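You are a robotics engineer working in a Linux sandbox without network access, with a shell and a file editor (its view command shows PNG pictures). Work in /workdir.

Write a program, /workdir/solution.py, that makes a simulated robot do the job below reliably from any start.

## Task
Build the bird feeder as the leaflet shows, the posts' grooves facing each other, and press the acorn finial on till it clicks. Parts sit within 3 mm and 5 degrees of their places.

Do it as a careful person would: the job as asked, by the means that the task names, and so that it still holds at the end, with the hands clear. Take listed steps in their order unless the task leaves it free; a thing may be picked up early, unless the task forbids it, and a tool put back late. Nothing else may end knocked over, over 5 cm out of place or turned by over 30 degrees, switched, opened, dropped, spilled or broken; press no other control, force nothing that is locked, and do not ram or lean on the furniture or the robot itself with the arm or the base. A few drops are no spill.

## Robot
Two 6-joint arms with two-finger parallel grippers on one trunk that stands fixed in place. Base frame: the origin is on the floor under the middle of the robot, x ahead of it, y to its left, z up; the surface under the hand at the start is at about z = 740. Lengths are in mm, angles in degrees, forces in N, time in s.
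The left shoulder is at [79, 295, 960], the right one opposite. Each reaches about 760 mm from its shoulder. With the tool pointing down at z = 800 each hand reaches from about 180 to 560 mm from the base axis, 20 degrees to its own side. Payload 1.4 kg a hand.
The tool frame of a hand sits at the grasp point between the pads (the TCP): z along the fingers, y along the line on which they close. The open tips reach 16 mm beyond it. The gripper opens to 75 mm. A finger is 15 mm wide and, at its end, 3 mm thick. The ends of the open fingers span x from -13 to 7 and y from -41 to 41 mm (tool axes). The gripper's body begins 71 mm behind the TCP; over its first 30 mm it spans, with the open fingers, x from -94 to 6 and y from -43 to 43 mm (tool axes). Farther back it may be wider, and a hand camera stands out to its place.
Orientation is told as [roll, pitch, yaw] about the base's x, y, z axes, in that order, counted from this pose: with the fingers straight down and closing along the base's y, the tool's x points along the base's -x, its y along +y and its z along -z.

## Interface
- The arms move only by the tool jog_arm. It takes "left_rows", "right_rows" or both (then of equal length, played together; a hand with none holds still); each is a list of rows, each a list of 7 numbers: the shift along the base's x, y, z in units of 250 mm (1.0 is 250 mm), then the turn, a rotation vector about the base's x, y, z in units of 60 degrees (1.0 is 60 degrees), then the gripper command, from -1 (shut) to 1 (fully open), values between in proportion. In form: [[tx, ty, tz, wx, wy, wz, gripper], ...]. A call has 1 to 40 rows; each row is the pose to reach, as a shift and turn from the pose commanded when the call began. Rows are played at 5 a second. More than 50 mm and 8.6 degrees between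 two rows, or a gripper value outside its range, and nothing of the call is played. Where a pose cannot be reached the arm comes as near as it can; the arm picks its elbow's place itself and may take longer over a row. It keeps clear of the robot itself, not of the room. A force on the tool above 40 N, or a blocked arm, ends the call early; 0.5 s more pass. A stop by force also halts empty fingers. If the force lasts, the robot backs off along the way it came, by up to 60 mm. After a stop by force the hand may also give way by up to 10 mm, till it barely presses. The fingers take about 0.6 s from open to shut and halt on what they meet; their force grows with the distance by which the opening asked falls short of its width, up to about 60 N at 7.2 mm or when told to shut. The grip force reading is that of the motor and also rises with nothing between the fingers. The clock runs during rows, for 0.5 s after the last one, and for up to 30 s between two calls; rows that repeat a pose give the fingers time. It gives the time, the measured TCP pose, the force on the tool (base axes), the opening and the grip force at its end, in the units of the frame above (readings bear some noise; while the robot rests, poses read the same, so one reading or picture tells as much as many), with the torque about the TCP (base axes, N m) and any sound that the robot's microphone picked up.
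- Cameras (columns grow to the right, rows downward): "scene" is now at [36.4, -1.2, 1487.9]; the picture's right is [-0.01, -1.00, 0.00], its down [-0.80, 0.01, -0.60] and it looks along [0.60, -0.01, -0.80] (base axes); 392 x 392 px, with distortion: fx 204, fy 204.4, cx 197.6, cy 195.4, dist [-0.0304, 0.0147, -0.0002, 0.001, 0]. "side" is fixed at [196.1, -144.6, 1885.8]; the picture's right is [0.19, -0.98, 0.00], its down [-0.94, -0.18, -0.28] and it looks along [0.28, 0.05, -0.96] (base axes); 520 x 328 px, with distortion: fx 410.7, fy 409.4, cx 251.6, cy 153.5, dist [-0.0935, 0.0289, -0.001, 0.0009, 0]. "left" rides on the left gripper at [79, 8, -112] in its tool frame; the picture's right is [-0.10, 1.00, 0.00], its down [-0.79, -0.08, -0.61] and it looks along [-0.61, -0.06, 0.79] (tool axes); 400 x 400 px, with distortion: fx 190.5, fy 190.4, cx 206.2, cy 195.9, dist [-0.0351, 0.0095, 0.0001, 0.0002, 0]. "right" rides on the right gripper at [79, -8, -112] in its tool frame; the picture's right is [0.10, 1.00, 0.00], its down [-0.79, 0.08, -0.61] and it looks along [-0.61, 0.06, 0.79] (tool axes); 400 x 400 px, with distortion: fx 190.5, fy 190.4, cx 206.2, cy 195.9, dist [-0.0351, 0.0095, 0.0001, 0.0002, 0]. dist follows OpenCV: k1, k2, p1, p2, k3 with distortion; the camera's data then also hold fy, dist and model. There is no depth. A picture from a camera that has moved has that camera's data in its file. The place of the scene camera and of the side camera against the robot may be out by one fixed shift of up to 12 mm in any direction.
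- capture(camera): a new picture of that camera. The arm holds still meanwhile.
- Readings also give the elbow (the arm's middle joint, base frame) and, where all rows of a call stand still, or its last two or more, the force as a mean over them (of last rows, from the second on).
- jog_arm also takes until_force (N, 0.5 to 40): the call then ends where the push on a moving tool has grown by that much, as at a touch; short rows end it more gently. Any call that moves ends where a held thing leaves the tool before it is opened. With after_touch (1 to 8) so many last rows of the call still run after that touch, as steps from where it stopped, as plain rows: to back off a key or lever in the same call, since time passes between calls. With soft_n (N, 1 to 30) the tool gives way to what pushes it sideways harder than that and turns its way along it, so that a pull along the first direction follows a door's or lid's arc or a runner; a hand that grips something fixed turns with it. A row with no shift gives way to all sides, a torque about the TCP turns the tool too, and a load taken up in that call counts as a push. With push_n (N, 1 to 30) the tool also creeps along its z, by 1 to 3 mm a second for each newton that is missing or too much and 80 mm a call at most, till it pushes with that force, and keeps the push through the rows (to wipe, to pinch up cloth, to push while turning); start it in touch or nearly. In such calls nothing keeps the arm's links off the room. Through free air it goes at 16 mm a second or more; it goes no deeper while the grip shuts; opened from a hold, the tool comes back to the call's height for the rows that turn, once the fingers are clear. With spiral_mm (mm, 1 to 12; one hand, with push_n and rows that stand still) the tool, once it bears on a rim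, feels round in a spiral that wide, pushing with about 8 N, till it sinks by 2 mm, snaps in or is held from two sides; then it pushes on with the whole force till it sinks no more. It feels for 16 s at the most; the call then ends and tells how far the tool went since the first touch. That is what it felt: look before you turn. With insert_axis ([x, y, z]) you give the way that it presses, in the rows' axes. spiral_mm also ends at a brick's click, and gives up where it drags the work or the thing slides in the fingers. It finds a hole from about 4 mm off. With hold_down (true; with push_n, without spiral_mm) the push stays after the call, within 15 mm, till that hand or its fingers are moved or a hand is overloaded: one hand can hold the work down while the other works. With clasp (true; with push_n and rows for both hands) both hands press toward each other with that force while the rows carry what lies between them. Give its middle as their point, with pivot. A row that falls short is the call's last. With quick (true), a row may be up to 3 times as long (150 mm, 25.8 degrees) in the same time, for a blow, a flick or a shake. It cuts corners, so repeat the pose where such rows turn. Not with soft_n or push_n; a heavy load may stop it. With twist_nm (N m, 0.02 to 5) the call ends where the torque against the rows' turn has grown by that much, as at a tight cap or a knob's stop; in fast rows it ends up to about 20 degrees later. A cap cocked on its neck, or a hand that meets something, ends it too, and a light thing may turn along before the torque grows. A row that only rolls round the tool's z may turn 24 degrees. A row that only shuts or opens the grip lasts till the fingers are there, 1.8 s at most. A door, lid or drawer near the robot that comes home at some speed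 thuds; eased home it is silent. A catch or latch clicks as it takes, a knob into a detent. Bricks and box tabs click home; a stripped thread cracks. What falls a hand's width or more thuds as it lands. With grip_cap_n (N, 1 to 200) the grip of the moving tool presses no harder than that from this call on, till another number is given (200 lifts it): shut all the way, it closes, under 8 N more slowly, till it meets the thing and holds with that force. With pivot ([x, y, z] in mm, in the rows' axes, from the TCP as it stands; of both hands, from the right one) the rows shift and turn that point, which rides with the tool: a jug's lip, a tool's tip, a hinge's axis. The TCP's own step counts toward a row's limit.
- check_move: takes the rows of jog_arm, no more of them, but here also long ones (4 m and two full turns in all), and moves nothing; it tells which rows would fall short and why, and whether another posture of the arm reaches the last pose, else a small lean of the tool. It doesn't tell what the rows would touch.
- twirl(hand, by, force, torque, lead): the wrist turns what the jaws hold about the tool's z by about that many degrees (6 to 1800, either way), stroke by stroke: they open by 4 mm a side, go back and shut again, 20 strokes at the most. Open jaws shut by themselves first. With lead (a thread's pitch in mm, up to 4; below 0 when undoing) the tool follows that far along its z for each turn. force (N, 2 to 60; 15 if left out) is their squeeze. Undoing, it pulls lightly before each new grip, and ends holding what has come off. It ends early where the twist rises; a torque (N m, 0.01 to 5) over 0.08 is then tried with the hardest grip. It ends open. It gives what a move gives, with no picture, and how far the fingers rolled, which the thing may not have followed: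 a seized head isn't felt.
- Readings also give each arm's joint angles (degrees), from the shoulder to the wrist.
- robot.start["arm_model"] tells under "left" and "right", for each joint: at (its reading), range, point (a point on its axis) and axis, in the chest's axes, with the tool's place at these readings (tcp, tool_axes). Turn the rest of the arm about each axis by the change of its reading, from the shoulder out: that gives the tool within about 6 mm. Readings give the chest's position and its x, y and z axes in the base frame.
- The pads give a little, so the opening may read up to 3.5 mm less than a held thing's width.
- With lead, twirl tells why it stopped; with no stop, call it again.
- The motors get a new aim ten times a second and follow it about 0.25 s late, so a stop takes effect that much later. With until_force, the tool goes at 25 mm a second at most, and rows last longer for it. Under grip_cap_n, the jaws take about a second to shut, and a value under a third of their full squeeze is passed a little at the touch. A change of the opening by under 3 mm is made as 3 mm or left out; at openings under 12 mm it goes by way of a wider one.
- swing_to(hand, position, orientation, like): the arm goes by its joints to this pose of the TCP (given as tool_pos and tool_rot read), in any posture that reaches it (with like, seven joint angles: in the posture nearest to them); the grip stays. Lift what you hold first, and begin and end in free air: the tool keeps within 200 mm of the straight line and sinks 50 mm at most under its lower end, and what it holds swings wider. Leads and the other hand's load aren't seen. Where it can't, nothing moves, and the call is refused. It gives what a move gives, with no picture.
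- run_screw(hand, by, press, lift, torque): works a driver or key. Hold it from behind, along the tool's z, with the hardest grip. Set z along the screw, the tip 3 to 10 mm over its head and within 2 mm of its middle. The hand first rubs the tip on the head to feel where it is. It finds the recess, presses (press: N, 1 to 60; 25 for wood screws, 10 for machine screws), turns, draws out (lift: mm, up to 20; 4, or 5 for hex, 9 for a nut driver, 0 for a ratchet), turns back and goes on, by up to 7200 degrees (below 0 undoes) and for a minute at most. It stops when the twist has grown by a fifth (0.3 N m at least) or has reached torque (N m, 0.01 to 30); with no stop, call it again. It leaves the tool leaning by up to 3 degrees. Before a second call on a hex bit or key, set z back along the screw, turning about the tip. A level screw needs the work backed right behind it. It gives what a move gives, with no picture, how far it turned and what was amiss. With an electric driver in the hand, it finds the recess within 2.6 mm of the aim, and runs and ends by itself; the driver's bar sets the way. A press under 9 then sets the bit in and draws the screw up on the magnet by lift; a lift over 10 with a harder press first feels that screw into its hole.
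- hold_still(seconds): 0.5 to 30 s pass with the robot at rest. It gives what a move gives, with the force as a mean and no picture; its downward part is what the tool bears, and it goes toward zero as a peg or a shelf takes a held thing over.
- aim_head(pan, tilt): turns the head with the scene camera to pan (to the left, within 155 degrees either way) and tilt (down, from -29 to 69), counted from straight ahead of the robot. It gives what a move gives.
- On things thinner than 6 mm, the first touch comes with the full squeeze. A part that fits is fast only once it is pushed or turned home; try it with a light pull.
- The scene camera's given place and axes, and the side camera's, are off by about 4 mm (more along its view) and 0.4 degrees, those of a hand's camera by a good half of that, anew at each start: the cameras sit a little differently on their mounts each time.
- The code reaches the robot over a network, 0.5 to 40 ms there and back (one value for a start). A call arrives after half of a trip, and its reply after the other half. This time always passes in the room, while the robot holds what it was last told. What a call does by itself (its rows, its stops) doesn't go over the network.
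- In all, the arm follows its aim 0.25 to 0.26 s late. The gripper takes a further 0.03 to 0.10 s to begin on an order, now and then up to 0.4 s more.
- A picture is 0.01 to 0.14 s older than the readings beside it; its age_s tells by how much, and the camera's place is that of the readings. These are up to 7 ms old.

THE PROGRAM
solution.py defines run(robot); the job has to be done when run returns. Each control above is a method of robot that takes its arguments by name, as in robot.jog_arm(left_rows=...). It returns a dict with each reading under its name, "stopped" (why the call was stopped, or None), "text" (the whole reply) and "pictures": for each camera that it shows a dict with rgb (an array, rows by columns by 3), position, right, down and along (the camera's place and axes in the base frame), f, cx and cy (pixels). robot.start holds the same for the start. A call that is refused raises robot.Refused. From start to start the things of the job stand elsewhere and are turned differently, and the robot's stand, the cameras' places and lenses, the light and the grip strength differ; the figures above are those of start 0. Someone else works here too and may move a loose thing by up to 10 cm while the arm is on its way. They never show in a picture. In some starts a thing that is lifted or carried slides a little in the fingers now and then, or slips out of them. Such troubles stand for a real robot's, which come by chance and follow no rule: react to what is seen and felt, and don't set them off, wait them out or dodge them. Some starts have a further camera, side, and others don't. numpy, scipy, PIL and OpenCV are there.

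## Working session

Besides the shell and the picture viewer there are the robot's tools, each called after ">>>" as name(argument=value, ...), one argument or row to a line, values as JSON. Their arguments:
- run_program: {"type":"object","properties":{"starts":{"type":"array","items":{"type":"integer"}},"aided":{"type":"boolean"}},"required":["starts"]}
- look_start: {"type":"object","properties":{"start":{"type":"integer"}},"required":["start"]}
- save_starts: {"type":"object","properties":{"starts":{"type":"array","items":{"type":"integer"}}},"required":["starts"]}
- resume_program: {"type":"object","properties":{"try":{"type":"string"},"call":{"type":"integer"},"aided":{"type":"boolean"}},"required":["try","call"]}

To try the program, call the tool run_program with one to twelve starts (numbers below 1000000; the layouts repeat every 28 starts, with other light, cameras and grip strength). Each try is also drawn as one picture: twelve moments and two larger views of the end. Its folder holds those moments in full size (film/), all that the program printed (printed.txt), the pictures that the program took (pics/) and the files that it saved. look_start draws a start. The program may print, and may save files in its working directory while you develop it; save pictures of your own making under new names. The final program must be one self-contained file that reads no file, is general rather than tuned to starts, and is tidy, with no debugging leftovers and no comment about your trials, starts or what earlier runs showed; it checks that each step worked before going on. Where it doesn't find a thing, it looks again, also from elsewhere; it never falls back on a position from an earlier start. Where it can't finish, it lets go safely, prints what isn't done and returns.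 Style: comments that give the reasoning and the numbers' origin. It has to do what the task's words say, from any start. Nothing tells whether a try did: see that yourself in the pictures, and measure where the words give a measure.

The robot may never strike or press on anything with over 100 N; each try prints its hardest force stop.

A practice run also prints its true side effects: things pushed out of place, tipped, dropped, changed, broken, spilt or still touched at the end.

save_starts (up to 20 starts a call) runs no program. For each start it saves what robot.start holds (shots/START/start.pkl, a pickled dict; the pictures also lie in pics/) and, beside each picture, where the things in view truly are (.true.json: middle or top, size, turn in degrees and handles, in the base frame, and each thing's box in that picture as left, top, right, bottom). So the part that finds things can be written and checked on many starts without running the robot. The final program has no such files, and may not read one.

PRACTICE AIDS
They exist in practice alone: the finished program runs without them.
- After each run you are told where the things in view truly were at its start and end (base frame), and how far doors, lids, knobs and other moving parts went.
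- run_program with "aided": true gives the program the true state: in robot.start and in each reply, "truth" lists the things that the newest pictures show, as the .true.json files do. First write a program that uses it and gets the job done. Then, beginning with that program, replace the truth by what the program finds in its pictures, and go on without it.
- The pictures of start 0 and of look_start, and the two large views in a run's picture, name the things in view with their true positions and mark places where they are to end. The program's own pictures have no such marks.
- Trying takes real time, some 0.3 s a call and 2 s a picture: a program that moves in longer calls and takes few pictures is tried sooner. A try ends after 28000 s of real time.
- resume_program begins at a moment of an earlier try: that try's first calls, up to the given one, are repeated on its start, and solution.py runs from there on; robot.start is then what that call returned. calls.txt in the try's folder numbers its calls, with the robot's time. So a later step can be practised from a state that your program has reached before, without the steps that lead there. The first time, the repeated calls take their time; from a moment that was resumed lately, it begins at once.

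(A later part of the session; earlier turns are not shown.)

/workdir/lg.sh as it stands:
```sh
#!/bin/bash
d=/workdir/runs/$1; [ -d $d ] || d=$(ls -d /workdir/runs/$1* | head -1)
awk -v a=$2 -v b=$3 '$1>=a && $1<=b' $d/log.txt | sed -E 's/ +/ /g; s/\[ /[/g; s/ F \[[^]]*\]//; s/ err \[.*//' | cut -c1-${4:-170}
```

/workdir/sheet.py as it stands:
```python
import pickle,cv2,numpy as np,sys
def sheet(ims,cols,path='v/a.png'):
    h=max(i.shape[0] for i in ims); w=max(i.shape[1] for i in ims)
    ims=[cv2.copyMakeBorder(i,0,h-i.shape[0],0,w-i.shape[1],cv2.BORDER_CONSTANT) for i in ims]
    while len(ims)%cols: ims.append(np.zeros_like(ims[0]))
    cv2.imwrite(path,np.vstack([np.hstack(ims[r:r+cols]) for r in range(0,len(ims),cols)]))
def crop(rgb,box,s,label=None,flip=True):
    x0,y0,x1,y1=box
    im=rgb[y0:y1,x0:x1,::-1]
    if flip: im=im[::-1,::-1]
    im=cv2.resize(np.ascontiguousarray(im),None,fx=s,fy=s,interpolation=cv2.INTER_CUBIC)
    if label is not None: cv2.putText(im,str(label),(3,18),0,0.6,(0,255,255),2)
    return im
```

>>> resume_program(
  try="029_start134",
  call=453,
)

```text
start 134: the program ran to its end; ended at 1201 s after 98 calls; force stops 0; side effects: none; picture: runs/030_start134/film.png
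truly, at the start (base frame, mm): feeder base middle [559.0, -67.0, 758.0], turned -94.0 degrees; seed cone middle [367.0, -186.0, 758.0], turned 100.0 degrees; grooved post middle [566.0, 259.0, 813.0], turned -93.0 degrees; grooved post middle [563.0, 199.0, 813.0], turned -93.0 degrees; grooved post middle [560.0, 139.0, 813.0], turned -93.0 degrees; grooved post middle [557.0, 79.0, 813.0], turned -93.0 degrees; port wall middle [413.0, 341.0, 797.0], turned -3.0 degrees; window pane middle [407.0, 222.0, 797.0], turned -3.0 degrees; port wall middle [410.0, 282.0, 797.0], turned -3.0 degrees; window pane middle [404.0, 162.0, 797.0], turned -3.0 degrees; top frame middle [420.0, -390.0, 746.0], turned -75.0 degrees; feeder roof middle [637.0, -499.0, 787.0], turned 140.0 degrees; round cupola roof middle [457.0, -235.0, 749.0], turned 14.0 degrees; acorn finial middle [391.0, -117.0, 752.0], turned -50.0 degrees; panel rack middle [409.0, 252.0, 754.0], turned -93.0 degrees; post rack middle [561.0, 169.0, 753.0], turned -93.0 degrees
truly, at the end (base frame, mm): feeder base middle [485.0, -88.0, 758.0], turned -136.0 degrees; seed cone middle [486.0, -87.0, 782.0], turned 69.0 degrees; grooved post middle [414.0, -87.0, 811.0], turned -46.0 degrees; grooved post middle [487.0, -17.0, 811.0], turned -137.0 degrees; grooved post middle [556.0, -89.0, 811.0], turned 134.0 degrees; grooved post middle [484.0, -159.0, 811.0], turned 44.0 degrees; port wall middle [450.0, -52.0, 813.0], turned 43.0 degrees; port wall middle [520.0, -125.0, 813.0], turned 45.0 degrees; window pane middle [450.0, -123.0, 813.0], turned -46.0 degrees; top frame middle [486.0, -88.0, 870.0], turned -46.0 degrees; feeder roof middle [486.0, -89.0, 915.0], turned -136.0 degrees; round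 cupola roof middle [486.0, -89.0, 943.0], turned 39.0 degrees; acorn finial middle [419.0, -257.0, 752.0], turned 79.0 degrees; panel rack middle [408.0, 252.0, 754.0], turned -93.0 degrees
resumed /workdir/runs/029_start134/ck_99.key 0.0
455 the acorn is not where it was
469 the acorn is not where it was
476 the acorn is not where it was
529 the acorn does not go in
541 the left arm cannot reach
541 no hand can bring the acorn to its place
541 no hand can bring the acorn to its place
541 no hand can bring the acorn to its place
541 no hand can bring the acorn to its place
Giving up, as no hand can bring the acorn to its place. Not done: acorn, the acorn's click
calls 551 pics 29 sim 1201 real 795 cpu 104
```

```bash
cd /workdir && ./lg.sh 030_start134 453 551 150 | grep -v "pic [0-9]\| line " | head -120
```

```text
 453 0.0 PICK acorn left tilt 43 [729.6 191.2 751.5]
 454 967.8 travel l [685.4 201.2 784. ] q [-7.8 63.7 59.9 8.7 -5.3 -4.1]
 455 967.8 confirm acorn False 107/0.42/1.00/3 
 455 967.8 TROUBLE the acorn is not where it was
 455 967.8 RECOVER acorn 0
 456 970.0 RELOCATE acorn
 457 975.2 travel l [198.8 491.4 1010. ] q [54.4 7. 90.5 82.8 0.1 0.6]
 458 975.2 find acorn True [751.9 192.8 751.5] 170
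 459 980.8 travel l [715.1 199.3 830.5] q [-6.6 71.3 34.2 26.5 -11.2 -9.6]
 460 980.8 find acorn True [728.2 190.1 751.5] -48
 460 980.8 PICK acorn left tilt 58 [728.2 190.1 751.5]
 461 984.6 travel l [692.2 189.4 783.6] q [-10.5 66.4 54.5 11.5 3.9 5.6]
 462 984.6 confirm acorn True 120/0.57/0.62/12 
 464 986.4 confirm acorn True 138/0.65/0.66/2 
 467 990.8 grip 0 gap 21.1 
 468 992.3 grip 52.63272526569516 gap 52.1 
 469 995.0 TROUBLE the acorn is not where it was
 469 995.0 RECOVER acorn 0
 470 997.1 RELOCATE acorn
 471 1002.4 travel l [197. 491.4 1009.7] q [54.5 6.8 90.7 82.8 0.2 0.2]
 472 1002.4 find acorn True [751.5 186.9 751.5] 163
 473 1007.9 travel l [713.7 192.4 830.4] q [-7.3 71.1 34.7 26. -10.8 -9.3]
 474 1007.9 find acorn True [727.3 187.3 751.5] -13
 474 1007.9 PICK acorn left tilt 43 [727.3 187.3 751.5]
 475 1010.3 travel l [681.6 197.2 783.3] q [-8.3 63.3 60.6 8.6 -4.9 -3.1]
 476 1010.3 confirm acorn False 112/0.44/1.00/1 
 476 1010.3 TROUBLE the acorn is not where it was
 476 1010.3 RECOVER acorn 0
 477 1012.5 RELOCATE acorn
 478 1017.7 travel l [197.1 492. 1009.6] q [54.6 6.8 90.7 82.6 0. 0.4]
 479 1017.7 find acorn True [726.6 185.9 751.5] 1
 480 1023.0 travel l [692.9 205.7 827.8] q [-3.5 69.5 37.2 31.1 -26.3 -27.9]
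 481 1023.0 find acorn True [729.9 186.6 751.5] -21
 481 1023.0 PICK acorn left tilt 43 [729.9 186.6 751.5]
 482 1025.2 travel l [687.4 203.5 784.1] q [-6.4 65.3 56.7 11.2 -11.9 -10.8]
 483 1025.2 confirm acorn True 113/0.72/0.95/7 
 485 1027.0 confirm acorn True 124/0.55/1.00/6 
 488 1031.4 grip 0 gap 21.1 
 489 1033.1 SEAT acorn [482.6 -92.9 952.4]
 491 1045.6 travel l [479.6 -92.7 1010.7] q [-57.1 56.9 29.5 74.7 39. -114.4]
 492 1045.6 confirm base True 476/0.93/0.92/6 
 492 1045.6 confirm acorn True 81/0.77/0.92/2 rel [-0.8 -2.1 20. ] [-0.8 -8. -0. ] gap 21.1 doubt [0.3, 0.3, 1.0, 0.7, 0.7, 1.1]
 492 1045.6 SECOND LOOK
 493 1052.8 travel r [347.2 -306.5 1019.5] q [-32.6 -3.3 117.1 69.9 76.7 90.9]
 494 1052.8 confirm base True 1105/0.91/0.88/4 
 494 1052.8 confirm acorn True 47/0.89/0.38/1 rel [-0.6 -1.8 19.8] [-1.2 -7.9 -0. ] gap 21.1 doubt [0.3, 0.3, 0.2, 0.6, 0.6, 1.1]
 496 1055.2 confirm base True 429/0.96/0.95/1 
 496 1055.2 confirm acorn True 81/0.79/0.92/1 rel [0.4 0.3 21.8] [-0.2 -0.3 -0.4] gap 21.1 doubt [0.3, 0.3, 0.5, 0.5, 0.5, 1.1]
 497 1058.2 stroke False corner [-1.5 0.2 -0.6] rel [-1.5 0.2 9.4] [0.7 0.7 0.3] gap 21.1
 497 1058.2 ENTER acorn False [0. 0.]
 498 1061.0 stroke False corner [-0.7 -0.7 -0.3] rel [-0.7 -0.7 9.7] [0.2 0.6 -0.1] gap 21.1
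 498 1061.0 ENTER acorn False [0. 0.]
 499 1063.7 stroke False corner [-0.3 -0.2 -0.3] rel [-0.3 -0.2 9.7] [0.7 0.7 0.2] gap 21.1
 499 1063.7 ENTER acorn False [0.6 -0.2]
 500 1065.2 SECOND LOOK
 501 1066.4 travel r [347.3 -309.8 1034.2] q [-33.2 -2.8 113.4 75.3 76.7 92.9]
 502 1066.4 confirm base True 1059/0.87/0.90/1 
 502 1066.4 confirm acorn None 31/1.00/0.32/0 rel [-0.2 -0. 35.2] [-0. 0.1 -0.2] gap 21.1 doubt [0.7, 0.7, 0.8, 0.5, 0.5, 1.1]
 503 1067.9 travel r [347.8 -309.4 1033.5] q [-33.1 -2.4 113.3 75.3 76.7 92.7]
 504 1067.9 confirm base True 1063/0.89/0.90/1 
 504 1067.9 confirm acorn True 43/0.95/0.40/1 rel [-0.4 0.3 34.9] [0. 0.2 -0.2] gap 21.1 doubt [0.4, 0.6, 0.2, 0.5, 0.4, 1.1]
 506 1069.2 confirm base True 427/0.93/0.95/2 
 506 1069.2 confirm acorn True 81/0.77/0.92/0 rel [0.7 -0.2 22.2] [-0.3 0. -0.1] gap 21.1 doubt [0.2, 0.2, 0.3, 0.4, 0.4, 1.1]
 507 1072.2 stroke False corner [-0.1 0.6 -0.5] rel [-0.1 0.6 9.5] [1. 0.3 -0. ] gap 21.1
 507 1072.2 ENTER acorn False [-0.4 -0.2]
 508 1075.0 stroke False corner [-1.1 1.5 -0.4] rel [-1.1 1.5 9.6] [0.5 0.5 -0.1] gap 21.1
 508 1075.0 ENTER acorn False [-0.6 1.4]
 509 1077.7 stroke False corner [-1.1 -0.1 -0.4] rel [-1.1 -0.1 9.6] [0.7 0.5 -0. ] gap 21.1
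 509 1077.7 ENTER acorn False [-1.4 -0.6]
 510 1079.2 SECOND LOOK
 511 1080.4 travel r [348.3 -309.7 1033.4] q [-33. -2.4 113.2 75.1 76.7 92.8]
 512 1080.4 confirm base True 1068/0.88/0.90/1 
 512 1080.4 confirm acorn None 31/1.00/0.40/0 rel [-0.7 0.1 32.7] [0.2 -0.1 0.1] gap 21.1 doubt [0.7, 0.7, 0.7, 0.4, 0.4, 1.1]
 513 1081.8 travel r [348.9 -309.1 1032.3] q [-32.8 -2.9 113.9 73.2 76.7 90.8]
 514 1081.8 confirm base True 1070/0.90/0.89/2 
 514 1081.8 confirm acorn True 43/0.95/0.37/1 rel [-0.9 0.3 32.3] [0.2 -0. 0.1] gap 21.1 doubt [0.4, 0.6, 0.2, 0.4, 0.4, 1.1]
 516 1083.2 confirm base True 409/0.90/0.95/1 
 516 1083.2 confirm acorn True 81/0.85/0.92/0 rel [-0.9 -1.4 23.3] [-0.7 0.1 0.1] gap 21.1 doubt [0.3, 0.3, 0.3, 0.3, 0.3, 1.1]
 517 1086.2 stroke False corner [-0.9 -0.7 -0.5] rel [-0.9 -0.7 9.5] [0.8 0.5 -0.1] gap 21.1
 517 1086.2 ENTER acorn False [-0.2 -1. ]
 518 1089.0 stroke False corner [0.2 2. 0.1] rel [0.2 2. 10.1] [1. 0.7 0.3] gap 21.1
 518 1089.0 ENTER acorn False [1.3 1.6]
 519 1091.7 stroke False corner [-2. 0.4 0.1] rel [-2. 0.4 10.1] [0.5 0.7 -0.2] gap 21.1
 519 1091.7 ENTER acorn False [-1.2 0.1]
 520 1093.2 SECOND LOOK
 521 1094.4 travel r [348.9 -309.1 1032.4] q [-32.8 -2.9 113.9 73.1 76.7 90.6]
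 522 1094.4 confirm base True 1071/0.90/0.89/1 
 522 1094.4 confirm acorn True 43/1.00/0.43/1 rel [-0.2 -0.7 33.4] [0.4 -0. -0. ] gap 21.1 doubt [0.4, 0.6, 0.2, 0.4, 0.4, 1.1]
 525 1096.8 confirm base True 407/0.91/0.95/2 
 525 1096.8 confirm acorn True 81/0.79/0.93/0 rel [-0.5 -0.7 22.7] [-0.3 0.2 0. ] gap 21.1 doubt [0.3, 0.2, 0.3, 0.3, 0.3, 1.1]
 526 1099.8 stroke False corner [-0. -1.8 -0.7] rel [-0. -1.8 9.3] [1. 0.5 0.2] gap 21.1
 526 1099.8 ENTER acorn False [0.5 -2.1]
 527 1102.5 stroke False corner [0.1 1.4 0.1] rel [0.1 1.4 10.1] [0.5 0.5 -0. ] gap 21.1
 527 1102.5 ENTER acorn False [0.1 0.9]
 528 1105.3 stroke False corner [-0.2 0.6 0.2] rel [-0.2 0.6 10.2] [0.9 0.6 0. ] gap 21.1
 528 1105.3 ENTER acorn False [0.5 -0.1]
 529 1106.8 TROUBLE the acorn does not go in
 529 1106.8 SEAT acorn [482.5 -92.9 952.4]
 530 1113.6 travel r [210.7 -520. 1008.8] q [-54.5 7. 90.5 82.7 -0. -0.3]
 531 1114.8 travel l [475.2 -95.2 1018.1] q [-59. 51. 43.7 63.3 46.9 -114.9]
 532 1114.8 confirm base True 394/0.94/0.94/1 
 532 1114.8 confirm acorn True 71/0.92/0.99/4 rel [-3.6 0. 30.5] [-0.6 10.2 -0.2] gap 21.1 doubt [0.4, 0.3, 1.0, 0.5, 0.7, 1.1]
 532 1114.8 SECOND LOOK
 533 1121.8 travel r [351.4 -309. 1028.4] q [-32.6 -2.6 114.3 71.8 76.7 90.3]
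 534 1121.8 confirm base True 1093/0.91/0.89/2 
 534 1121.8 confirm acorn None 25/0.85/0.55/0 rel [-3.5 -0.1 30.2] [-0.6 10.2 -0.2] gap 21.1 doubt [0.5, 0.3, 1.0, 0.5, 0.7, 1.1]
 535 1123.4 travel r [350.2 -308.2 1028.5] q [-32.6 -2.3 114.3 72.5 76.7 90.8]
 536 1123.4 confirm base True 1094/0.89/0.89/0 
 536 1123.4 confirm acorn True 31/0.76/0.41/1 rel [-3.2 -0.4 30.2] [-0.9 9.9 -0.1] gap 21.1 doubt [0.3, 0.3, 0.2, 0.5, 0.6, 1.1]
 538 1126.0 confirm base True 526/0.90/0.91/10 
 538 1126.0 confirm acorn True 75/0.87/0.99/1 rel [1.2 -1.7 20.9] [-0.7 0.1 -0.2] gap 21.1 doubt [0.3, 0.2, 0.5, 0.4, 0.5, 1.1]
 539 1129.0 stroke False corner [0.3 -1. 1.1] rel [0.3 -1. 11.1] [0.8 0.2 0.2] gap 21.1
 539 1129.0 ENTER acorn False [0. 0.]
 540 1131.7 stroke False corner [-1.6 -1.2 1. ] rel [-1.6 -1.2 11. ] [0.7 1. -0. ] gap 21.1
 540 1131.7 ENTER acorn False [0. 0.]
 541 1134.4 stroke False corner [-1.3 0.3 1. ] rel [-1.3 0.3 11. ] [1.2 0.8 0.1] gap 21.1
 541 1134.4 ENTER acorn False [-0.2 0.4]
 541 1134.4 TROUBLE the left arm cannot reach
 541 1134.4 TROUBLE no hand can bring the acorn to its place
 541 1134.4 TROUBLE no hand can bring the acorn to its place
```

```bash
cd /workdir && ./lg.sh 030_start134 453 505 60 | grep "pic [0-9]" | awk '{printf "%s:%s ", $1, $4}'; python3 show.py 030_start134 0 3 4 7 10 11 12 13 14 15 -s 3 -b 130,110,250,250 -c 5
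```

```text
455:0 458:1 460:2 462:3 464:4 472:5 474:6 476:7 479:8 481:9 483:10 485:11 492:12 494:13 496:14 502:15 504:16 
```

View /workdir/v/a.png

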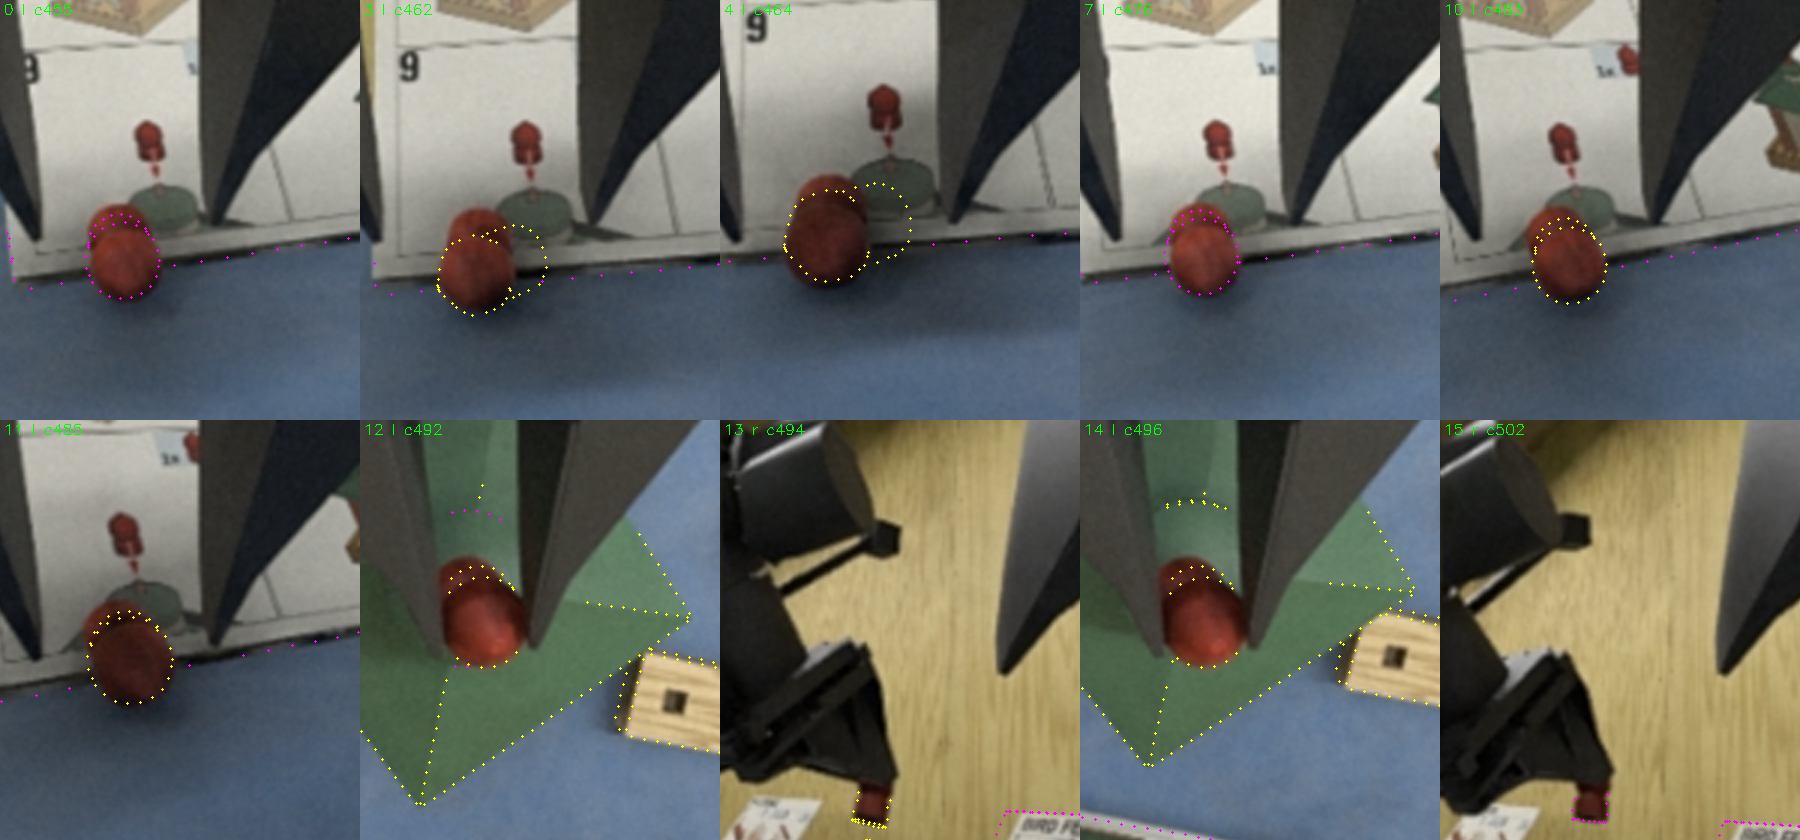

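```bash
cd /workdir && ls && wc -l src/*.py && cat build.sh && cat src/90_job.py
```

```text
an1.py
an10.py
an11.py
an12.py
an13.py
an2.py
an3.py
an4.py
an5.py
an6.py
an7.py
an8.py
an9.py
armfit.py
ba.py
ba2.py
ba26.pkl
ba26b.pkl
body_xy.pkl
build.sh
dbg.py
ed.py
explib.py
kin0.py
lay.py
ld.py
lg.sh
lib.py
log.txt
models0.py
p_acorn.py
p_body.py
pics
prog.py
replay.py
runs
sheet.py
shots
show.py
sm.sh
solution.py
src
start0
startcams.pkl
t1.py
t2.py
t3.py
t4.py
t_acorn.py
t_gamma.py
t_plan.py
t_scene.py
t_sheet.py
t_table.py
t_track.py
t_why.py
t_x.py
v
vis.py
   175 src/10_geometry.py
   229 src/20_shapes.py
   354 src/30_picture.py
   150 src/40_estimate.py
   325 src/50_arm.py
   302 src/60_scene.py
   200 src/70_plan.py
   129 src/80_fitting.py
   295 src/85_skills.py
   281 src/90_job.py
  2440 total
#!/bin/bash
# build.sh [extra.py ...] : joins src/*.py (and practice extras) into solution.py ; lib.py is the importable copy
cd /workdir; cat src/*.py > lib.py; cat lib.py "$@" > solution.py


# ---------------------------------------------------------------------------
# The job, in the leaflet's order.
# ---------------------------------------------------------------------------

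TRIES = 9          # at one step
EASY = 1.5         # Planner.reach of a panel's seat, up to which the hand leans by less than 50 degrees


def misfit(part):
    """How far a part is from its seat, as a share of the 3 mm and 5 degrees that the task allows."""
    middle = shift(*part.shape.centre)
    off = difference(part.local @ middle, part.seat.local @ middle)
    return max(np.linalg.norm(off[:3]) / 3, np.linalg.norm(off[3:]) / 5)


class Job(Worker):
    def __init__(self, robot):
        super().__init__(robot)
        base = self.scene.base
        self.prepared = None    # where the base stood when all was last found within reach
        # In each socket the post's two grooves face the neighbouring sockets.
        self.sockets = [Seat(base, shift(i * SOCKET, j * SOCKET, FLOOR - TENON) @ turn("z", 180 + 90 * k), TENON)
                        for k, (i, j) in enumerate(CORNERS)]

    def free(self, seats, part=None):
        """The seats that no other part stands in."""
        taken = [thing.pose[:3, 3] for thing in self.scene.things if thing.seat and thing is not part]
        return [seat for seat in seats if all(np.linalg.norm(seat.pose[:3, 3] - at) > 10 for at in taken)]

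    def sides(self):
        posts = [min(self.scene.posts, key=lambda post: np.linalg.norm(post.pose[:3, 3] - socket.pose[:3, 3]))
                 for socket in self.sockets]
        return [Seat(self.scene.base, SIDES[k], POST_BODY, (posts[k], posts[(k + 1) % 4])) for k in range(4)]

    def stops(self, part):
        """Places where the part can be put down to be taken anew."""
        if part.kind == "post":
            return [way for seat in self.free(self.sockets + self.scene.post_holes, part) for way in seat.turns(90)]
        if part.kind in PANELS:
            return [way for seat in self.free(self.sides(), part) for way in seat.turns(180)]
        return self.table_stops(part)

    def table_stops(self, part, *keep_free):
        """Open places on the table, also away from the base at these poses."""
        scene = self.scene
        others, body = scene.obstacles(without=[part]), Cluster([(part.shape, np.eye(4))])
        bases = Cluster([(scene.base.shape, pose) for pose in (scene.base.pose, *keep_free)])
        room = {}
        for spot in itertools.product(range(260, 701, 20), range(-500, 501, 20)):
            point = np.array([(*spot, TABLE + 10.0)])
            # The feeder grows tall, so the hand needs more room beside it than beside other things.
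            room[spot] = min(scene.inland(point), others.distance(point, 130.0), bases.distance(point, 150.0) - 20)
        # Beyond the part's own size, room counts for more than nearness up to a hand's width.
        least, ample = min(part.shape.radius + 12, 95), max(110, part.shape.radius + 10)
        spots = []
        for spot in sorted(room, key=lambda spot: math.hypot(spot[0] - 420, spot[1] / 2) - 2 * min(room[spot], ample)):
            if room[spot] > least and len(spots) < 8 and all(math.dist(spot, at) > 100 for at in spots):
                spots.append(spot)
        step = 30 if part.kind == "acorn" else 15 if part.kind == "roof" else 45 if SYMMETRY[part.kind] else 60
        lying = LYING.get(part.kind, np.eye(4))
        poses = [shift(*spot, TABLE) @ turn("z", yaw) @ lying for spot in spots for yaw in range(0, 360, step)]
        return [Seat(None, pose, 0.0) for pose in poses if others.gap(body, pose, 12.0) >= 12]

    def journey(self, part, goals):
        return Planner(self.scene, part, self.shunned).journey(goals, self.stops(part))

    def next_part(self):
        """The part that is to go on next, and the ways in which it may sit."""
        scene, base = self.scene, self.scene.base
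        if not scene.cone.fitted:
            return scene.cone, Seat(base, shift(z=FLOOR), 12.0).turns(20)
        posts = [post for post in scene.posts if not post.fitted]
        if posts:
            # The far sockets first, while no other post is in the hand's way.
            sockets = sorted(self.free(self.sockets), key=lambda seat: -math.dist(seat.pose[:2, 3], (60, 200)))
            posts.sort(key=lambda post: math.dist(post.middle[:2], (60, 150)))
            choices = [(post, [socket]) for socket in sockets for post in posts]
            return next((choice for choice in choices if self.journey(*choice)[0] < math.inf), choices[0])
        panels = [panel for panel in scene.panels if not panel.fitted]
        if panels:
            sides = self.sides()
            free = self.free(sides)
            panels = [panel for panel in panels if panel.kind == panels[0].kind]
            if len(free) == 3:
                free = [side for k, side in enumerate(sides) if sides[k - 2] not in free]
            costs = {(panel, side): self.journey(panel, side.turns(180))[0] for panel in panels for side in free}
            # The hardest side first, while the others can still serve as stops. Its twin must suit the opposite one.
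            side = max(free, key=lambda side: min(costs[panel, side] for panel in panels))
            opposite = sides[sides.index(side) - 2]
            totals = {panel: costs[panel, side] + sum(min(costs.get((twin, opposite), 0), 50) for twin in panels
                                                      if twin is not panel) for panel in panels}
            return min(panels, key=totals.get), side.turns(180)
        if not scene.frame.fitted:
            return scene.frame, Seat(base, shift(z=FLOOR + POST_BODY), 11.0, scene.posts).turns(90)
        if not scene.roof.fitted:
            return scene.roof, Seat(scene.frame, shift(z=FRAME_THICK - ROOF_PLUG), ROOF_PLUG).turns(90)
        if not scene.cupola.fitted:
            return scene.cupola, Seat(scene.roof, shift(z=ROOF_BLOCK[1]), ROOF_PIN_TOP - ROOF_BLOCK[1]).turns(20)
        high = ROOF_BLOCK[1] + CUPOLA_HIGH
        return scene.acorn, Seat(scene.roof, shift(z=high), ROOF_PIN_TOP - high).turns(15)

    def persist(self, step, *arguments):
        """Do a step; where it fails, put right what is amiss and do it again."""
        scene, missing, failure = self.scene, [], None
        for _ in range(TRIES):
            try:
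                missing += [thing for thing in scene.loose
                            if thing.missed > 1 and not thing.fitted and thing not in missing]
                while missing:
                    self.recover(missing[-1])
                    missing.pop().missed = 0
                return step(*arguments)
            except Trouble as trouble:
                print("Trying again, as", trouble)
                failure = trouble
                if isinstance(trouble, Missing) and trouble.thing not in missing:
                    missing.append(trouble.thing)
        raise failure

    def bring(self, part, goals):
        """Carry a part to one of the goals, by way of stops if need be, and anew if it sits badly there."""
        arrivals = 0
        for _ in range(8):
            if part.seat in goals:
                arrivals += 1
                if not part.seat.depth or part.kind == "acorn" or misfit(part) < 1 or arrivals == 3:
                    return
            cost, legs = self.journey(part, goals)
            if cost < math.inf:
                _, arm, grip, seat = legs[0]
                if arm.load is not part:
                    self.pick(arm, part, grip)
                self.seat(arm, seat)
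            elif not self.slide_base(self.base_seats(), lambda: self.journey(part, goals)[0] < math.inf):
                if self.scene.least_gap == TIGHT:
                    break
                self.scene.least_gap = TIGHT
        raise Trouble(f"no hand can bring the {part.kind} to its place")

    def strain(self, pose):
        """How hard the hardest side would be to reach with a panel, were the base at this pose."""
        planner = Planner(self.scene, self.scene.panels[0])
        grips = [grip for grip in grips_for("wall", False) if not grip.cost]
        # The hand that is far from the rack gets a panel only by way of a stop.
        arms = list(zip(self.nearest_arms(self.scene.panel_rack.middle), (0.0, 0.5)))
        return max(min((planner.reach(arm, grip, seat) or (6.0,))[0] + extra for arm, extra in arms for grip in grips)
                   for seat in (Seat(None, pose @ side, POST_BODY) for side in SIDES))

    def base_seats(self, without=()):
        """Places to which the base can be slid, the best first. They cost the effort, less the strain saved."""
        scene, base = self.scene, self.scene.base
        others = scene.obstacles(without=[base, *scene.riders(base), *without])
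        body = Cluster([(base.shape, np.eye(4))])
        room, strain = others.gap(body, base.pose, 30.0) - 2, self.strain(base.pose)
        weight = 0.3 if all(panel.fitted for panel in scene.panels) else 4.0
        seats = []
        for x, y, yaw in itertools.product((40, 0, -25, -50, -80, -120, -160), (-120, -60, -30, 0, 30, 60, 120),
                                           range(-45, 46, 15)):
            pose, effort = shift(x, y) @ base.pose @ turn("z", yaw), math.hypot(x, y, 2 * yaw) / 70
            way = (blend(base.pose, pose, share) for share in np.linspace(0, 1, int(3.5 * effort) + 2)[1:-1])
            if (effort and scene.inland(carry(pose, base.shape.corners)) > 5 and others.gap(body, pose, 30.0) > room
                    and all(others.gap(body, step, 14.0) > min(room, 12) for step in way)):
                seats.append(Seat(None, pose, 0.0, cost=weight * (self.strain(pose) - strain) + effort))
        return sorted(seats, key=lambda seat: seat.cost)

    def slide_base(self, seats, wanted=lambda: True):
        """Slide the base to the first of the seats at which wanted() would hold. Tells whether there is one."""
        base = self.scene.base
        planner, here = Planner(self.scene, base, self.shunned), base.local
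        for seat in seats:
            _, arm, grip, _ = planner.carry(planner.origin, [seat])
            if arm and planner.room(arm, grip, Seat(None, blend(here, seat.pose, 0.5), 0.0)) < math.inf:
                base.local = seat.pose
                good, base.local = wanted(), here
                if good:
                    self.drag(arm, base, grip, seat)
                    return True
        return False

    def ease_base(self):
        """Draw the base nearer, or turn it, if one of its sides is hard to reach."""
        scene, base = self.scene, self.scene.base
        if self.strain(base.pose) < EASY:
            return
        small = scene.acorn, scene.cupola
        seats, best = self.base_seats(), self.base_seats(small)[:1]
        if best and best[0].cost + 2.5 < min([0.0] + [seat.cost for seat in seats]):
            there = Cluster([(base.shape, best[0].pose)])
            for part in small:
                if there.distance(part.middle[None], 70.0) < 70:
                    self.set_aside(part, best[0].pose)
            seats = self.base_seats()
        self.slide_base([seat for seat in seats if seat.cost < -0.5])

    def set_aside(self, part, *keep_free):
        """Lay a part in an open place, if a hand can. Tells whether it did."""
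        stops = self.table_stops(part, *keep_free)
        if self.journey(part, stops)[0] == math.inf:
            return False
        self.bring(part, stops)
        return True

    def fetch(self, part):
        """Take a part from behind the base now, if the feeder would later bar the way to it."""
        def ease(*to_come):
            planner = Planner(self.scene, part, to_come=[(SHAPES[kind], self.scene.base.pose) for kind in to_come])
            return planner.carry(planner.origin, [planner.origin])[0]

        def movable():
            planner = Planner(self.scene, part)
            return ease() < 8 and planner.carry(planner.origin, self.table_stops(part))[0] < math.inf

        if ease("feeder") > 6 and not self.set_aside(part):
            self.slide_base(self.base_seats()[:80], lambda: ease("feeder") < 6 or movable())
            if ease("feeder") > 6:
                self.set_aside(part)

    def prepare(self):
        """Bring all that is still needed within reach, before the feeder grows."""
        scene = self.scene
        if not all(panel.fitted for panel in scene.panels):
            self.ease_base()
        if self.prepared is None and not self.examine(scene.acorn, attitudes("acorn")):
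            raise Missing(scene.acorn)
        self.prepared = scene.base.middle
        for part in (scene.acorn, scene.cupola, scene.frame):
            if not part.fitted:
                self.fetch(part)
        self.prepared = scene.base.middle

    def fit_next(self):
        part, goals = self.next_part()
        self.scene.clicked = False
        self.persist(self.bring, part, goals)
        part.fitted, self.scene.least_gap = True, ROOMY

    def build(self):
        scene = self.scene
        if not scene.base.found:
            self.persist(self.survey)
        while not scene.acorn.fitted:
            if scene.cone.fitted and (self.prepared is None or math.dist(self.prepared, scene.base.middle) > 25):
                self.persist(self.prepare)
            self.fit_next()
        self.persist(self.press, scene.acorn)

    def undone(self):
        scene = self.scene
        parts = [scene.cone, *scene.posts, *scene.panels, scene.frame, scene.roof, scene.cupola, scene.acorn]
        return [part.kind for part in parts if not part.fitted] + ["the acorn's click"] * (not scene.clicked)

    def put_down(self, arm):
        """Leave what the hand holds in any safe place: where it came from, or on the table."""
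        part = arm.load
        # After a slide the fingers may stand out under the part, so that it has to drop a few mm.
        on_table = [[Seat(None, shift(z=up) @ seat.pose, 0.0) for seat in self.table_stops(part)] for up in (0, 6, 12)]
        for seats in (self.stops(part), part.haunts, *on_table):
            with contextlib.suppress(Trouble):
                seat = arm.load and Planner(self.scene, part).carry(None, seats)[3]
                if seat:
                    self.seat(arm, seat)

    def withdraw(self):
        for arm in self.scene.arms:
            if arm.load:
                self.put_down(arm)
            with contextlib.suppress(Trouble):
                self.park(arm)


def run(robot):
    job = Job(robot)
    try:
        job.build()
        print("The feeder is built, and the acorn has clicked.")
    except (Trouble, robot.Refused, np.linalg.LinAlgError, cv2.error) as trouble:
        print(f"Giving up, as {trouble}. Not done:", ", ".join(job.undone()))
    finally:
        job.withdraw()
```

```bash
cd /workdir && cat src/85_skills.py
```

```text
# ---------------------------------------------------------------------------
# Skills: find things, pick a part up, seat it, press it, drag the base.
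# ---------------------------------------------------------------------------

SLIDE = np.array([4.0, 0.2, 4.0, 0.4, 5.0, 0.4])   # how a part may have slid between the pads, in the tool's axes
BUMP = ON_TABLE * 5                                # how a touch may have moved a thing on the table
MISFIT = np.array([2.0, 2.0, 5.0, 3.0, 3.0, 3.0])  # how a part may sit that has not gone home
MOVED = 140.0                                      # someone may move a thing by 100 mm


class Worker:
    def __init__(self, robot):
        self.robot, self.scene = robot, Scene(robot)
        self.shunned = []   # the (arm, grip) of each pick that failed

    def other(self, arm):
        return self.scene.arms[arm is self.scene.left]

    def park(self, arm):
        """Beside the table, where the arm hides nothing from the head."""
        read = joint_angles(arm.side, shift(210, 510 * arm.side, 1010) @ turn("z", 55 * arm.side) @ TOOL_DOWN)
        if np.abs(read - arm.read).max() > 6:
            arm.travel(read)

    def rise(self, arm):
        """Straight up, as the way to the side may no longer be free."""
        for up in (110, 70, 40):
            if arm.pose[2, 3] < TABLE + 280 - up and arm.solve(shift(z=up) @ arm.pose) is not None:
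                arm.line(shift(z=up) @ arm.pose, 25)
                break

    def nearest_arms(self, point):
        return sorted(self.scene.arms, key=lambda arm: (arm.load is not None, -arm.side * point[1]))

    def view_of(self, arm, point, probes, distance, **options):
        """A picture of a place, taken by this hand; None if it can't get there."""
        scene = self.scene
        self.park(self.other(arm))
        read = scene.vantage(arm, point, distance, probes, **options)
        if read is None:
            return None
        arm.travel(read)
        return scene.look(arm)

    def close_views(self, thing, distance=220, arms=None, margin=35.0):
        """Pictures of a thing, each from another side."""
        directions = []
        for arm in 2 * list(arms or self.nearest_arms(thing.middle)):
            view = self.view_of(arm, thing.middle, carry(thing.pose, thing.shape.corners), distance, margin=margin,
                                unlike=directions, hidden=[thing, *self.scene.riders(thing)])
            if view:
                directions.append(arm.pose[:3, :3] @ SIGHT_LINE)
                yield view

    def wide_views(self, centre):
        """Pictures to search in: the head's, then the hands' from over a place, and from all over the table."""
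        scene = self.scene
        for arm in scene.arms:
            self.park(arm)
        yield scene.look()
        spots = [(x, y, TABLE) for y in (0, -300, 300) for x in (380, 620)]
        for spot in np.array(spots if centre is None else [centre, *spots]):
            for arm in self.nearest_arms(spot):
                view = self.view_of(arm, spot, spot + square(60, 15), 340, margin=70.0)
                if view:
                    yield view

    def survey(self):
        scene = self.scene
        view = next(self.wide_views(None))
        scene.note_table(view)
        for thing in scene.loose:
            scene.find(view, thing)
        # Large things first and from high up: the hands are not yet where they seem to be.
        for arm, things in ((scene.right, (scene.frame, scene.base)), (scene.left, (scene.panel_rack, scene.base))):
            for thing in things:
                for view in itertools.islice(self.close_views(thing, 330, [arm], 60.0), int(thing.found)):
                    scene.study(view)
        for thing in scene.loose:
            if not thing.found and thing is not scene.leaflet:
                self.relocate(thing)

    def relocate(self, thing):
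        """Search for a thing on the table, and make sure of it from close by."""
        scene = self.scene
        centre, ways = thing.middle if thing.found else None, attitudes(thing.kind)
        if thing.found and scene.riders(thing):
            ways = [turn("z", heading(thing.pose) + yaw) for yaw in (0, 10, -10, 20, -20, 30, -30, 40, -40)]
        places = []
        for view in self.wide_views(centre):
            scene.study(view, but=[thing, *scene.riders(thing)])
            if thing.found and scene.find(view, thing, ways, centre, MOVED) or scene.find(view, thing, ways):
                if self.examine(thing, ways) or any(math.dist(thing.middle, place) < 10 for place in places):
                    return
                places.append(thing.middle)
        raise Trouble(f"the {thing.kind} is not to be found")

    def examine(self, thing, ways):
        """Find a thing anew from close by; the head sees too little of how it is turned."""
        scene = self.scene
        for view in itertools.islice(self.close_views(thing, 140 + thing.shape.radius), 2):
            scene.study(view, but=[thing, *scene.riders(thing)])
            if scene.find(view, thing, ways, thing.middle, 20):
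                return True
        return False

    def regard(self, view, thing, slack):
        """Learn from a picture, and tell whether the thing is in its place (None: it does not show)."""
        scene, root = self.scene, thing.root
        if root is not thing and scene.confirm(view, root, BUMP, shift(*root.middle)) is False:
            raise Missing(root)
        scene.study(view, but=[thing, *scene.riders(thing)])
        return scene.confirm(view, thing, slack, shift(*thing.middle))

    def grasp(self, arm, part, grip):
        """Close the fingers on a part, with two looks on the way."""
        scene = self.scene
        self.park(self.other(arm))
        arm.opening = grip.opening
        if np.linalg.norm(part.doubt(arm.tool, shift(*part.middle))[:3]) > 3:
            for view in itertools.islice(self.close_views(part, arms=[arm]), 1):
                if self.regard(view, part, BUMP) is False:
                    raise Missing(part)

        def hand(back):
            return shift(z=-1.5 * grip.low) @ part.pose @ grip.pose @ shift(z=-back)

        read = arm.solve(hand(BACK_OFF))
        if read is None:
            raise Trouble(f"the {part.kind} is out of reach")
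        arm.travel(read)
        for back, within in ((18, 3.0), (0, (2.2, 2.2, 1.6 if grip.low else 2.2))):
            if self.regard(scene.look(arm), part, 0.6 * BUMP) is False:
                raise Missing(part)
            arm.settle(hand(back), grip.point, within)
        arm.set_opening(0)
        # The pads give by about 1.5 mm.
        if abs(arm.gap + 1.5 - grip.width) > min(3.5 if grip.true else 8.0, grip.width / 2):
            self.let_go(arm, grip)
            raise Missing(part)

    def let_go(self, arm, grip):
        arm.load = None
        arm.set_opening(grip.opening)
        arm.line(arm.pose @ shift(z=-BACK_OFF))

    def pick(self, arm, part, grip):
        self.shunned.append((arm, grip))
        self.grasp(arm, part, grip)
        self.shunned.pop()
        pads, depth = arm.pose @ shift(*grip.point), part.seat.depth if part.seat else 0.0
        part.haunts = [Seat(part.parent, part.local, depth)] if depth else []
        arm.load, arm.grip, part.seat = part, grip, None
        # The pads centre the part and square it up; along them it stays where it was.
        part.hang_on(arm.tool)
        part.loosen((0.4, 2.0, 0.4, 2.0, 0.7, 2.0), pads)
        if grip.true:
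            part.pin(arm.tool, arm.pose @ inverse(grip.pose), (FREE, 0.3, FREE, 0.6, FREE, 0.6), pads)
        arm.line(shift(z=depth + HOVER) @ arm.pose, 8)

    def watch(self, arm, seat, view):
        """Learn from a picture of the held part and its seat. Tells whether both were seen."""
        scene, part = self.scene, arm.load
        root = seat.parent and seat.parent.root
        there = not root or scene.confirm(view, root, BUMP, shift(*root.middle))
        if there is False:
            raise Missing(root)
        scene.study(view, but=[part])
        pads = arm.pose @ shift(*arm.grip.point)
        return bool(there and scene.confirm(view, part, SLIDE, pads, (1.0, 2.5)))

    def second_look(self, arm, seat):
        """Let the other hand look at part and seat from the side."""
        scene, other, part = self.scene, self.other(arm), arm.load
        probes = np.vstack([carry(part.pose, part.shape.corners), carry(seat.pose, part.shape.corners)])
        unlike = [arm.pose[:3, :3] @ SIGHT_LINE] + [part.pose[:3, 0]] * (part.kind in PANELS)
        for _ in range(2):
            read = scene.vantage(other, part.pose[:3, 3], 240, probes, unlike, [part], 45)
            if read is None:
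                break
            other.travel(read)
            if self.watch(arm, seat, scene.look(other)):
                break
            unlike.append(other.pose[:3, :3] @ SIGHT_LINE)

    def seat(self, arm, seat):
        scene, part, fitting = self.scene, arm.load, Fitting(arm, seat)
        self.park(self.other(arm))
        read = arm.solve(fitting.tool(HOVER))
        if read is None:
            raise Trouble(f"the {part.kind}'s place is out of reach")
        arm.travel(read)
        part.haunts = [seat] * bool(seat.depth) + part.haunts[-1:]
        seen = self.watch(arm, seat, scene.look(arm))
        for attempt in range(12 if seat.depth else 0):
            if attempt % 3 == 0:
                if attempt:
                    arm.line(fitting.tool(HOVER))
                # The hand that holds it sees a panel only edge on, and the acorn too small to tell how far off it is.
                if (attempt or not seen or part.kind in (*PANELS, "acorn")
                        or part.doubt(seat.parent, part.pose)[:3].max() > 1.2):
                    self.second_look(arm, seat)
                arm.settle(fitting.tool(14), part.local[:3, 3], 3.5)
                self.watch(arm, seat, scene.look(arm))
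            if fitting.enter(scene.rng.normal(0, min(attempt // 2, 3) * 0.4, 2)):
                break
        else:
            if seat.depth:
                arm.line(fitting.tool(HOVER))
                raise Trouble(f"the {part.kind} does not go in")
        if not fitting.lower():
            arm.line(fitting.tool(HOVER), 8)
            raise Trouble(f"the {part.kind} does not go home")
        part.seat = seat
        part.put(seat.parent, seat.local, PLAY[part.kind] if seat.depth else 0.6 * BUMP)
        self.let_go(arm, arm.grip)
        self.verify(arm, part)

    def verify(self, arm, part):
        """See that a part that was let go is still there."""
        scene, other = self.scene, self.other(arm)
        views = (scene.look(eyes) for eyes in ([other] if part.kind in PANELS else [arm]))
        for view in itertools.chain(views, itertools.islice(self.close_views(part, arms=[arm]), 2)):
            if self.regard(view, part, MISFIT):
                return
        raise Missing(part)

    def sits_in(self, part, seat):
        """Look whether a part is in this seat, or nearly."""
        part.put(seat.parent, seat.local, PLAY[part.kind])
        part.seat = seat
        return any(self.regard(view, part, 2 * MISFIT) for view in itertools.islice(self.close_views(part), 2))

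    def recover(self, thing):
        """Find a thing that is not where it should be."""
        for arm in self.scene.arms:
            if arm.load is thing:
                thing.hang_on(None)
                arm.load = None
                arm.set_opening(arm.grip.opening)
            self.rise(arm)
        last = thing.pose
        if not thing.haunts and thing.seat and thing.seat.depth:
            thing.haunts = [thing.seat]
        if any(self.sits_in(thing, seat) for seat in thing.haunts):
            return
        if thing.haunts or thing.seat:
            thing.put(None, last, np.zeros(6))
        if thing.kind in PANELS:
            # A panel that lies flat is wider than the fingers open.
            raise Trouble(f"a {thing.kind} is in none of the slots that it could be in")
        thing.seat, thing.grooves = None, np.zeros(4)
        self.relocate(thing)

    def press(self, part):
        """Take the standing part anew, as steeply as an arm can, and push it down till it clicks."""
        scene = self.scene
        if scene.clicked:
            return
        planner = Planner(scene, part, self.shunned)
        _, arm, grip, _ = planner.carry(planner.origin, [planner.origin])
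        if arm is None:
            raise Trouble(f"no hand can press the {part.kind}")
        self.shunned.append((arm, grip))
        self.grasp(arm, part, grip)
        pose = arm.pose
        # Such catches take 25 N at most, and the joints' friction eats a few more.
        for force in (12, 20, 27, 33):
            arm.stroke([(pose, -force * UP, 6), (pose, -force * UP, 3)], grip.point)
            arm.stroke([(pose, NO_FORCE, 3)], grip.point)
            if scene.clicked:
                break
        self.let_go(arm, grip)
        if not scene.clicked:
            raise Trouble(f"the {part.kind} does not click")
        self.verify(arm, part)

    def drag(self, arm, thing, grip, seat):
        """Slide a thing over the table, against a friction of about half its weight."""
        friction = 0.45 * sum(WEIGHTS[member.kind] for member in (thing, *self.scene.riders(thing)))
        self.grasp(arm, thing, grip)
        start, held = thing.pose, inverse(thing.pose) @ arm.pose
        way = (seat.pose - start)[:3, 3]
        for _ in range(3):
            pull, rows = friction * way / max(np.linalg.norm(way), 15), int(np.linalg.norm(way) / 6) + 8
            arm.stroke([(seat.pose @ held, pull, rows), (seat.pose @ held, NO_FORCE, 2)], grip.point)
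            way = (seat.pose - arm.pose @ inverse(held))[:3, 3] * (1, 1, 0)
            if np.linalg.norm(way) < 10:
                break
        end = arm.pose @ inverse(held)
        thing.put(None, shift(*end[:2, 3], TABLE) @ turn("z", heading(end)), BUMP)
        self.let_go(arm, grip)
        self.verify(arm, thing)
```

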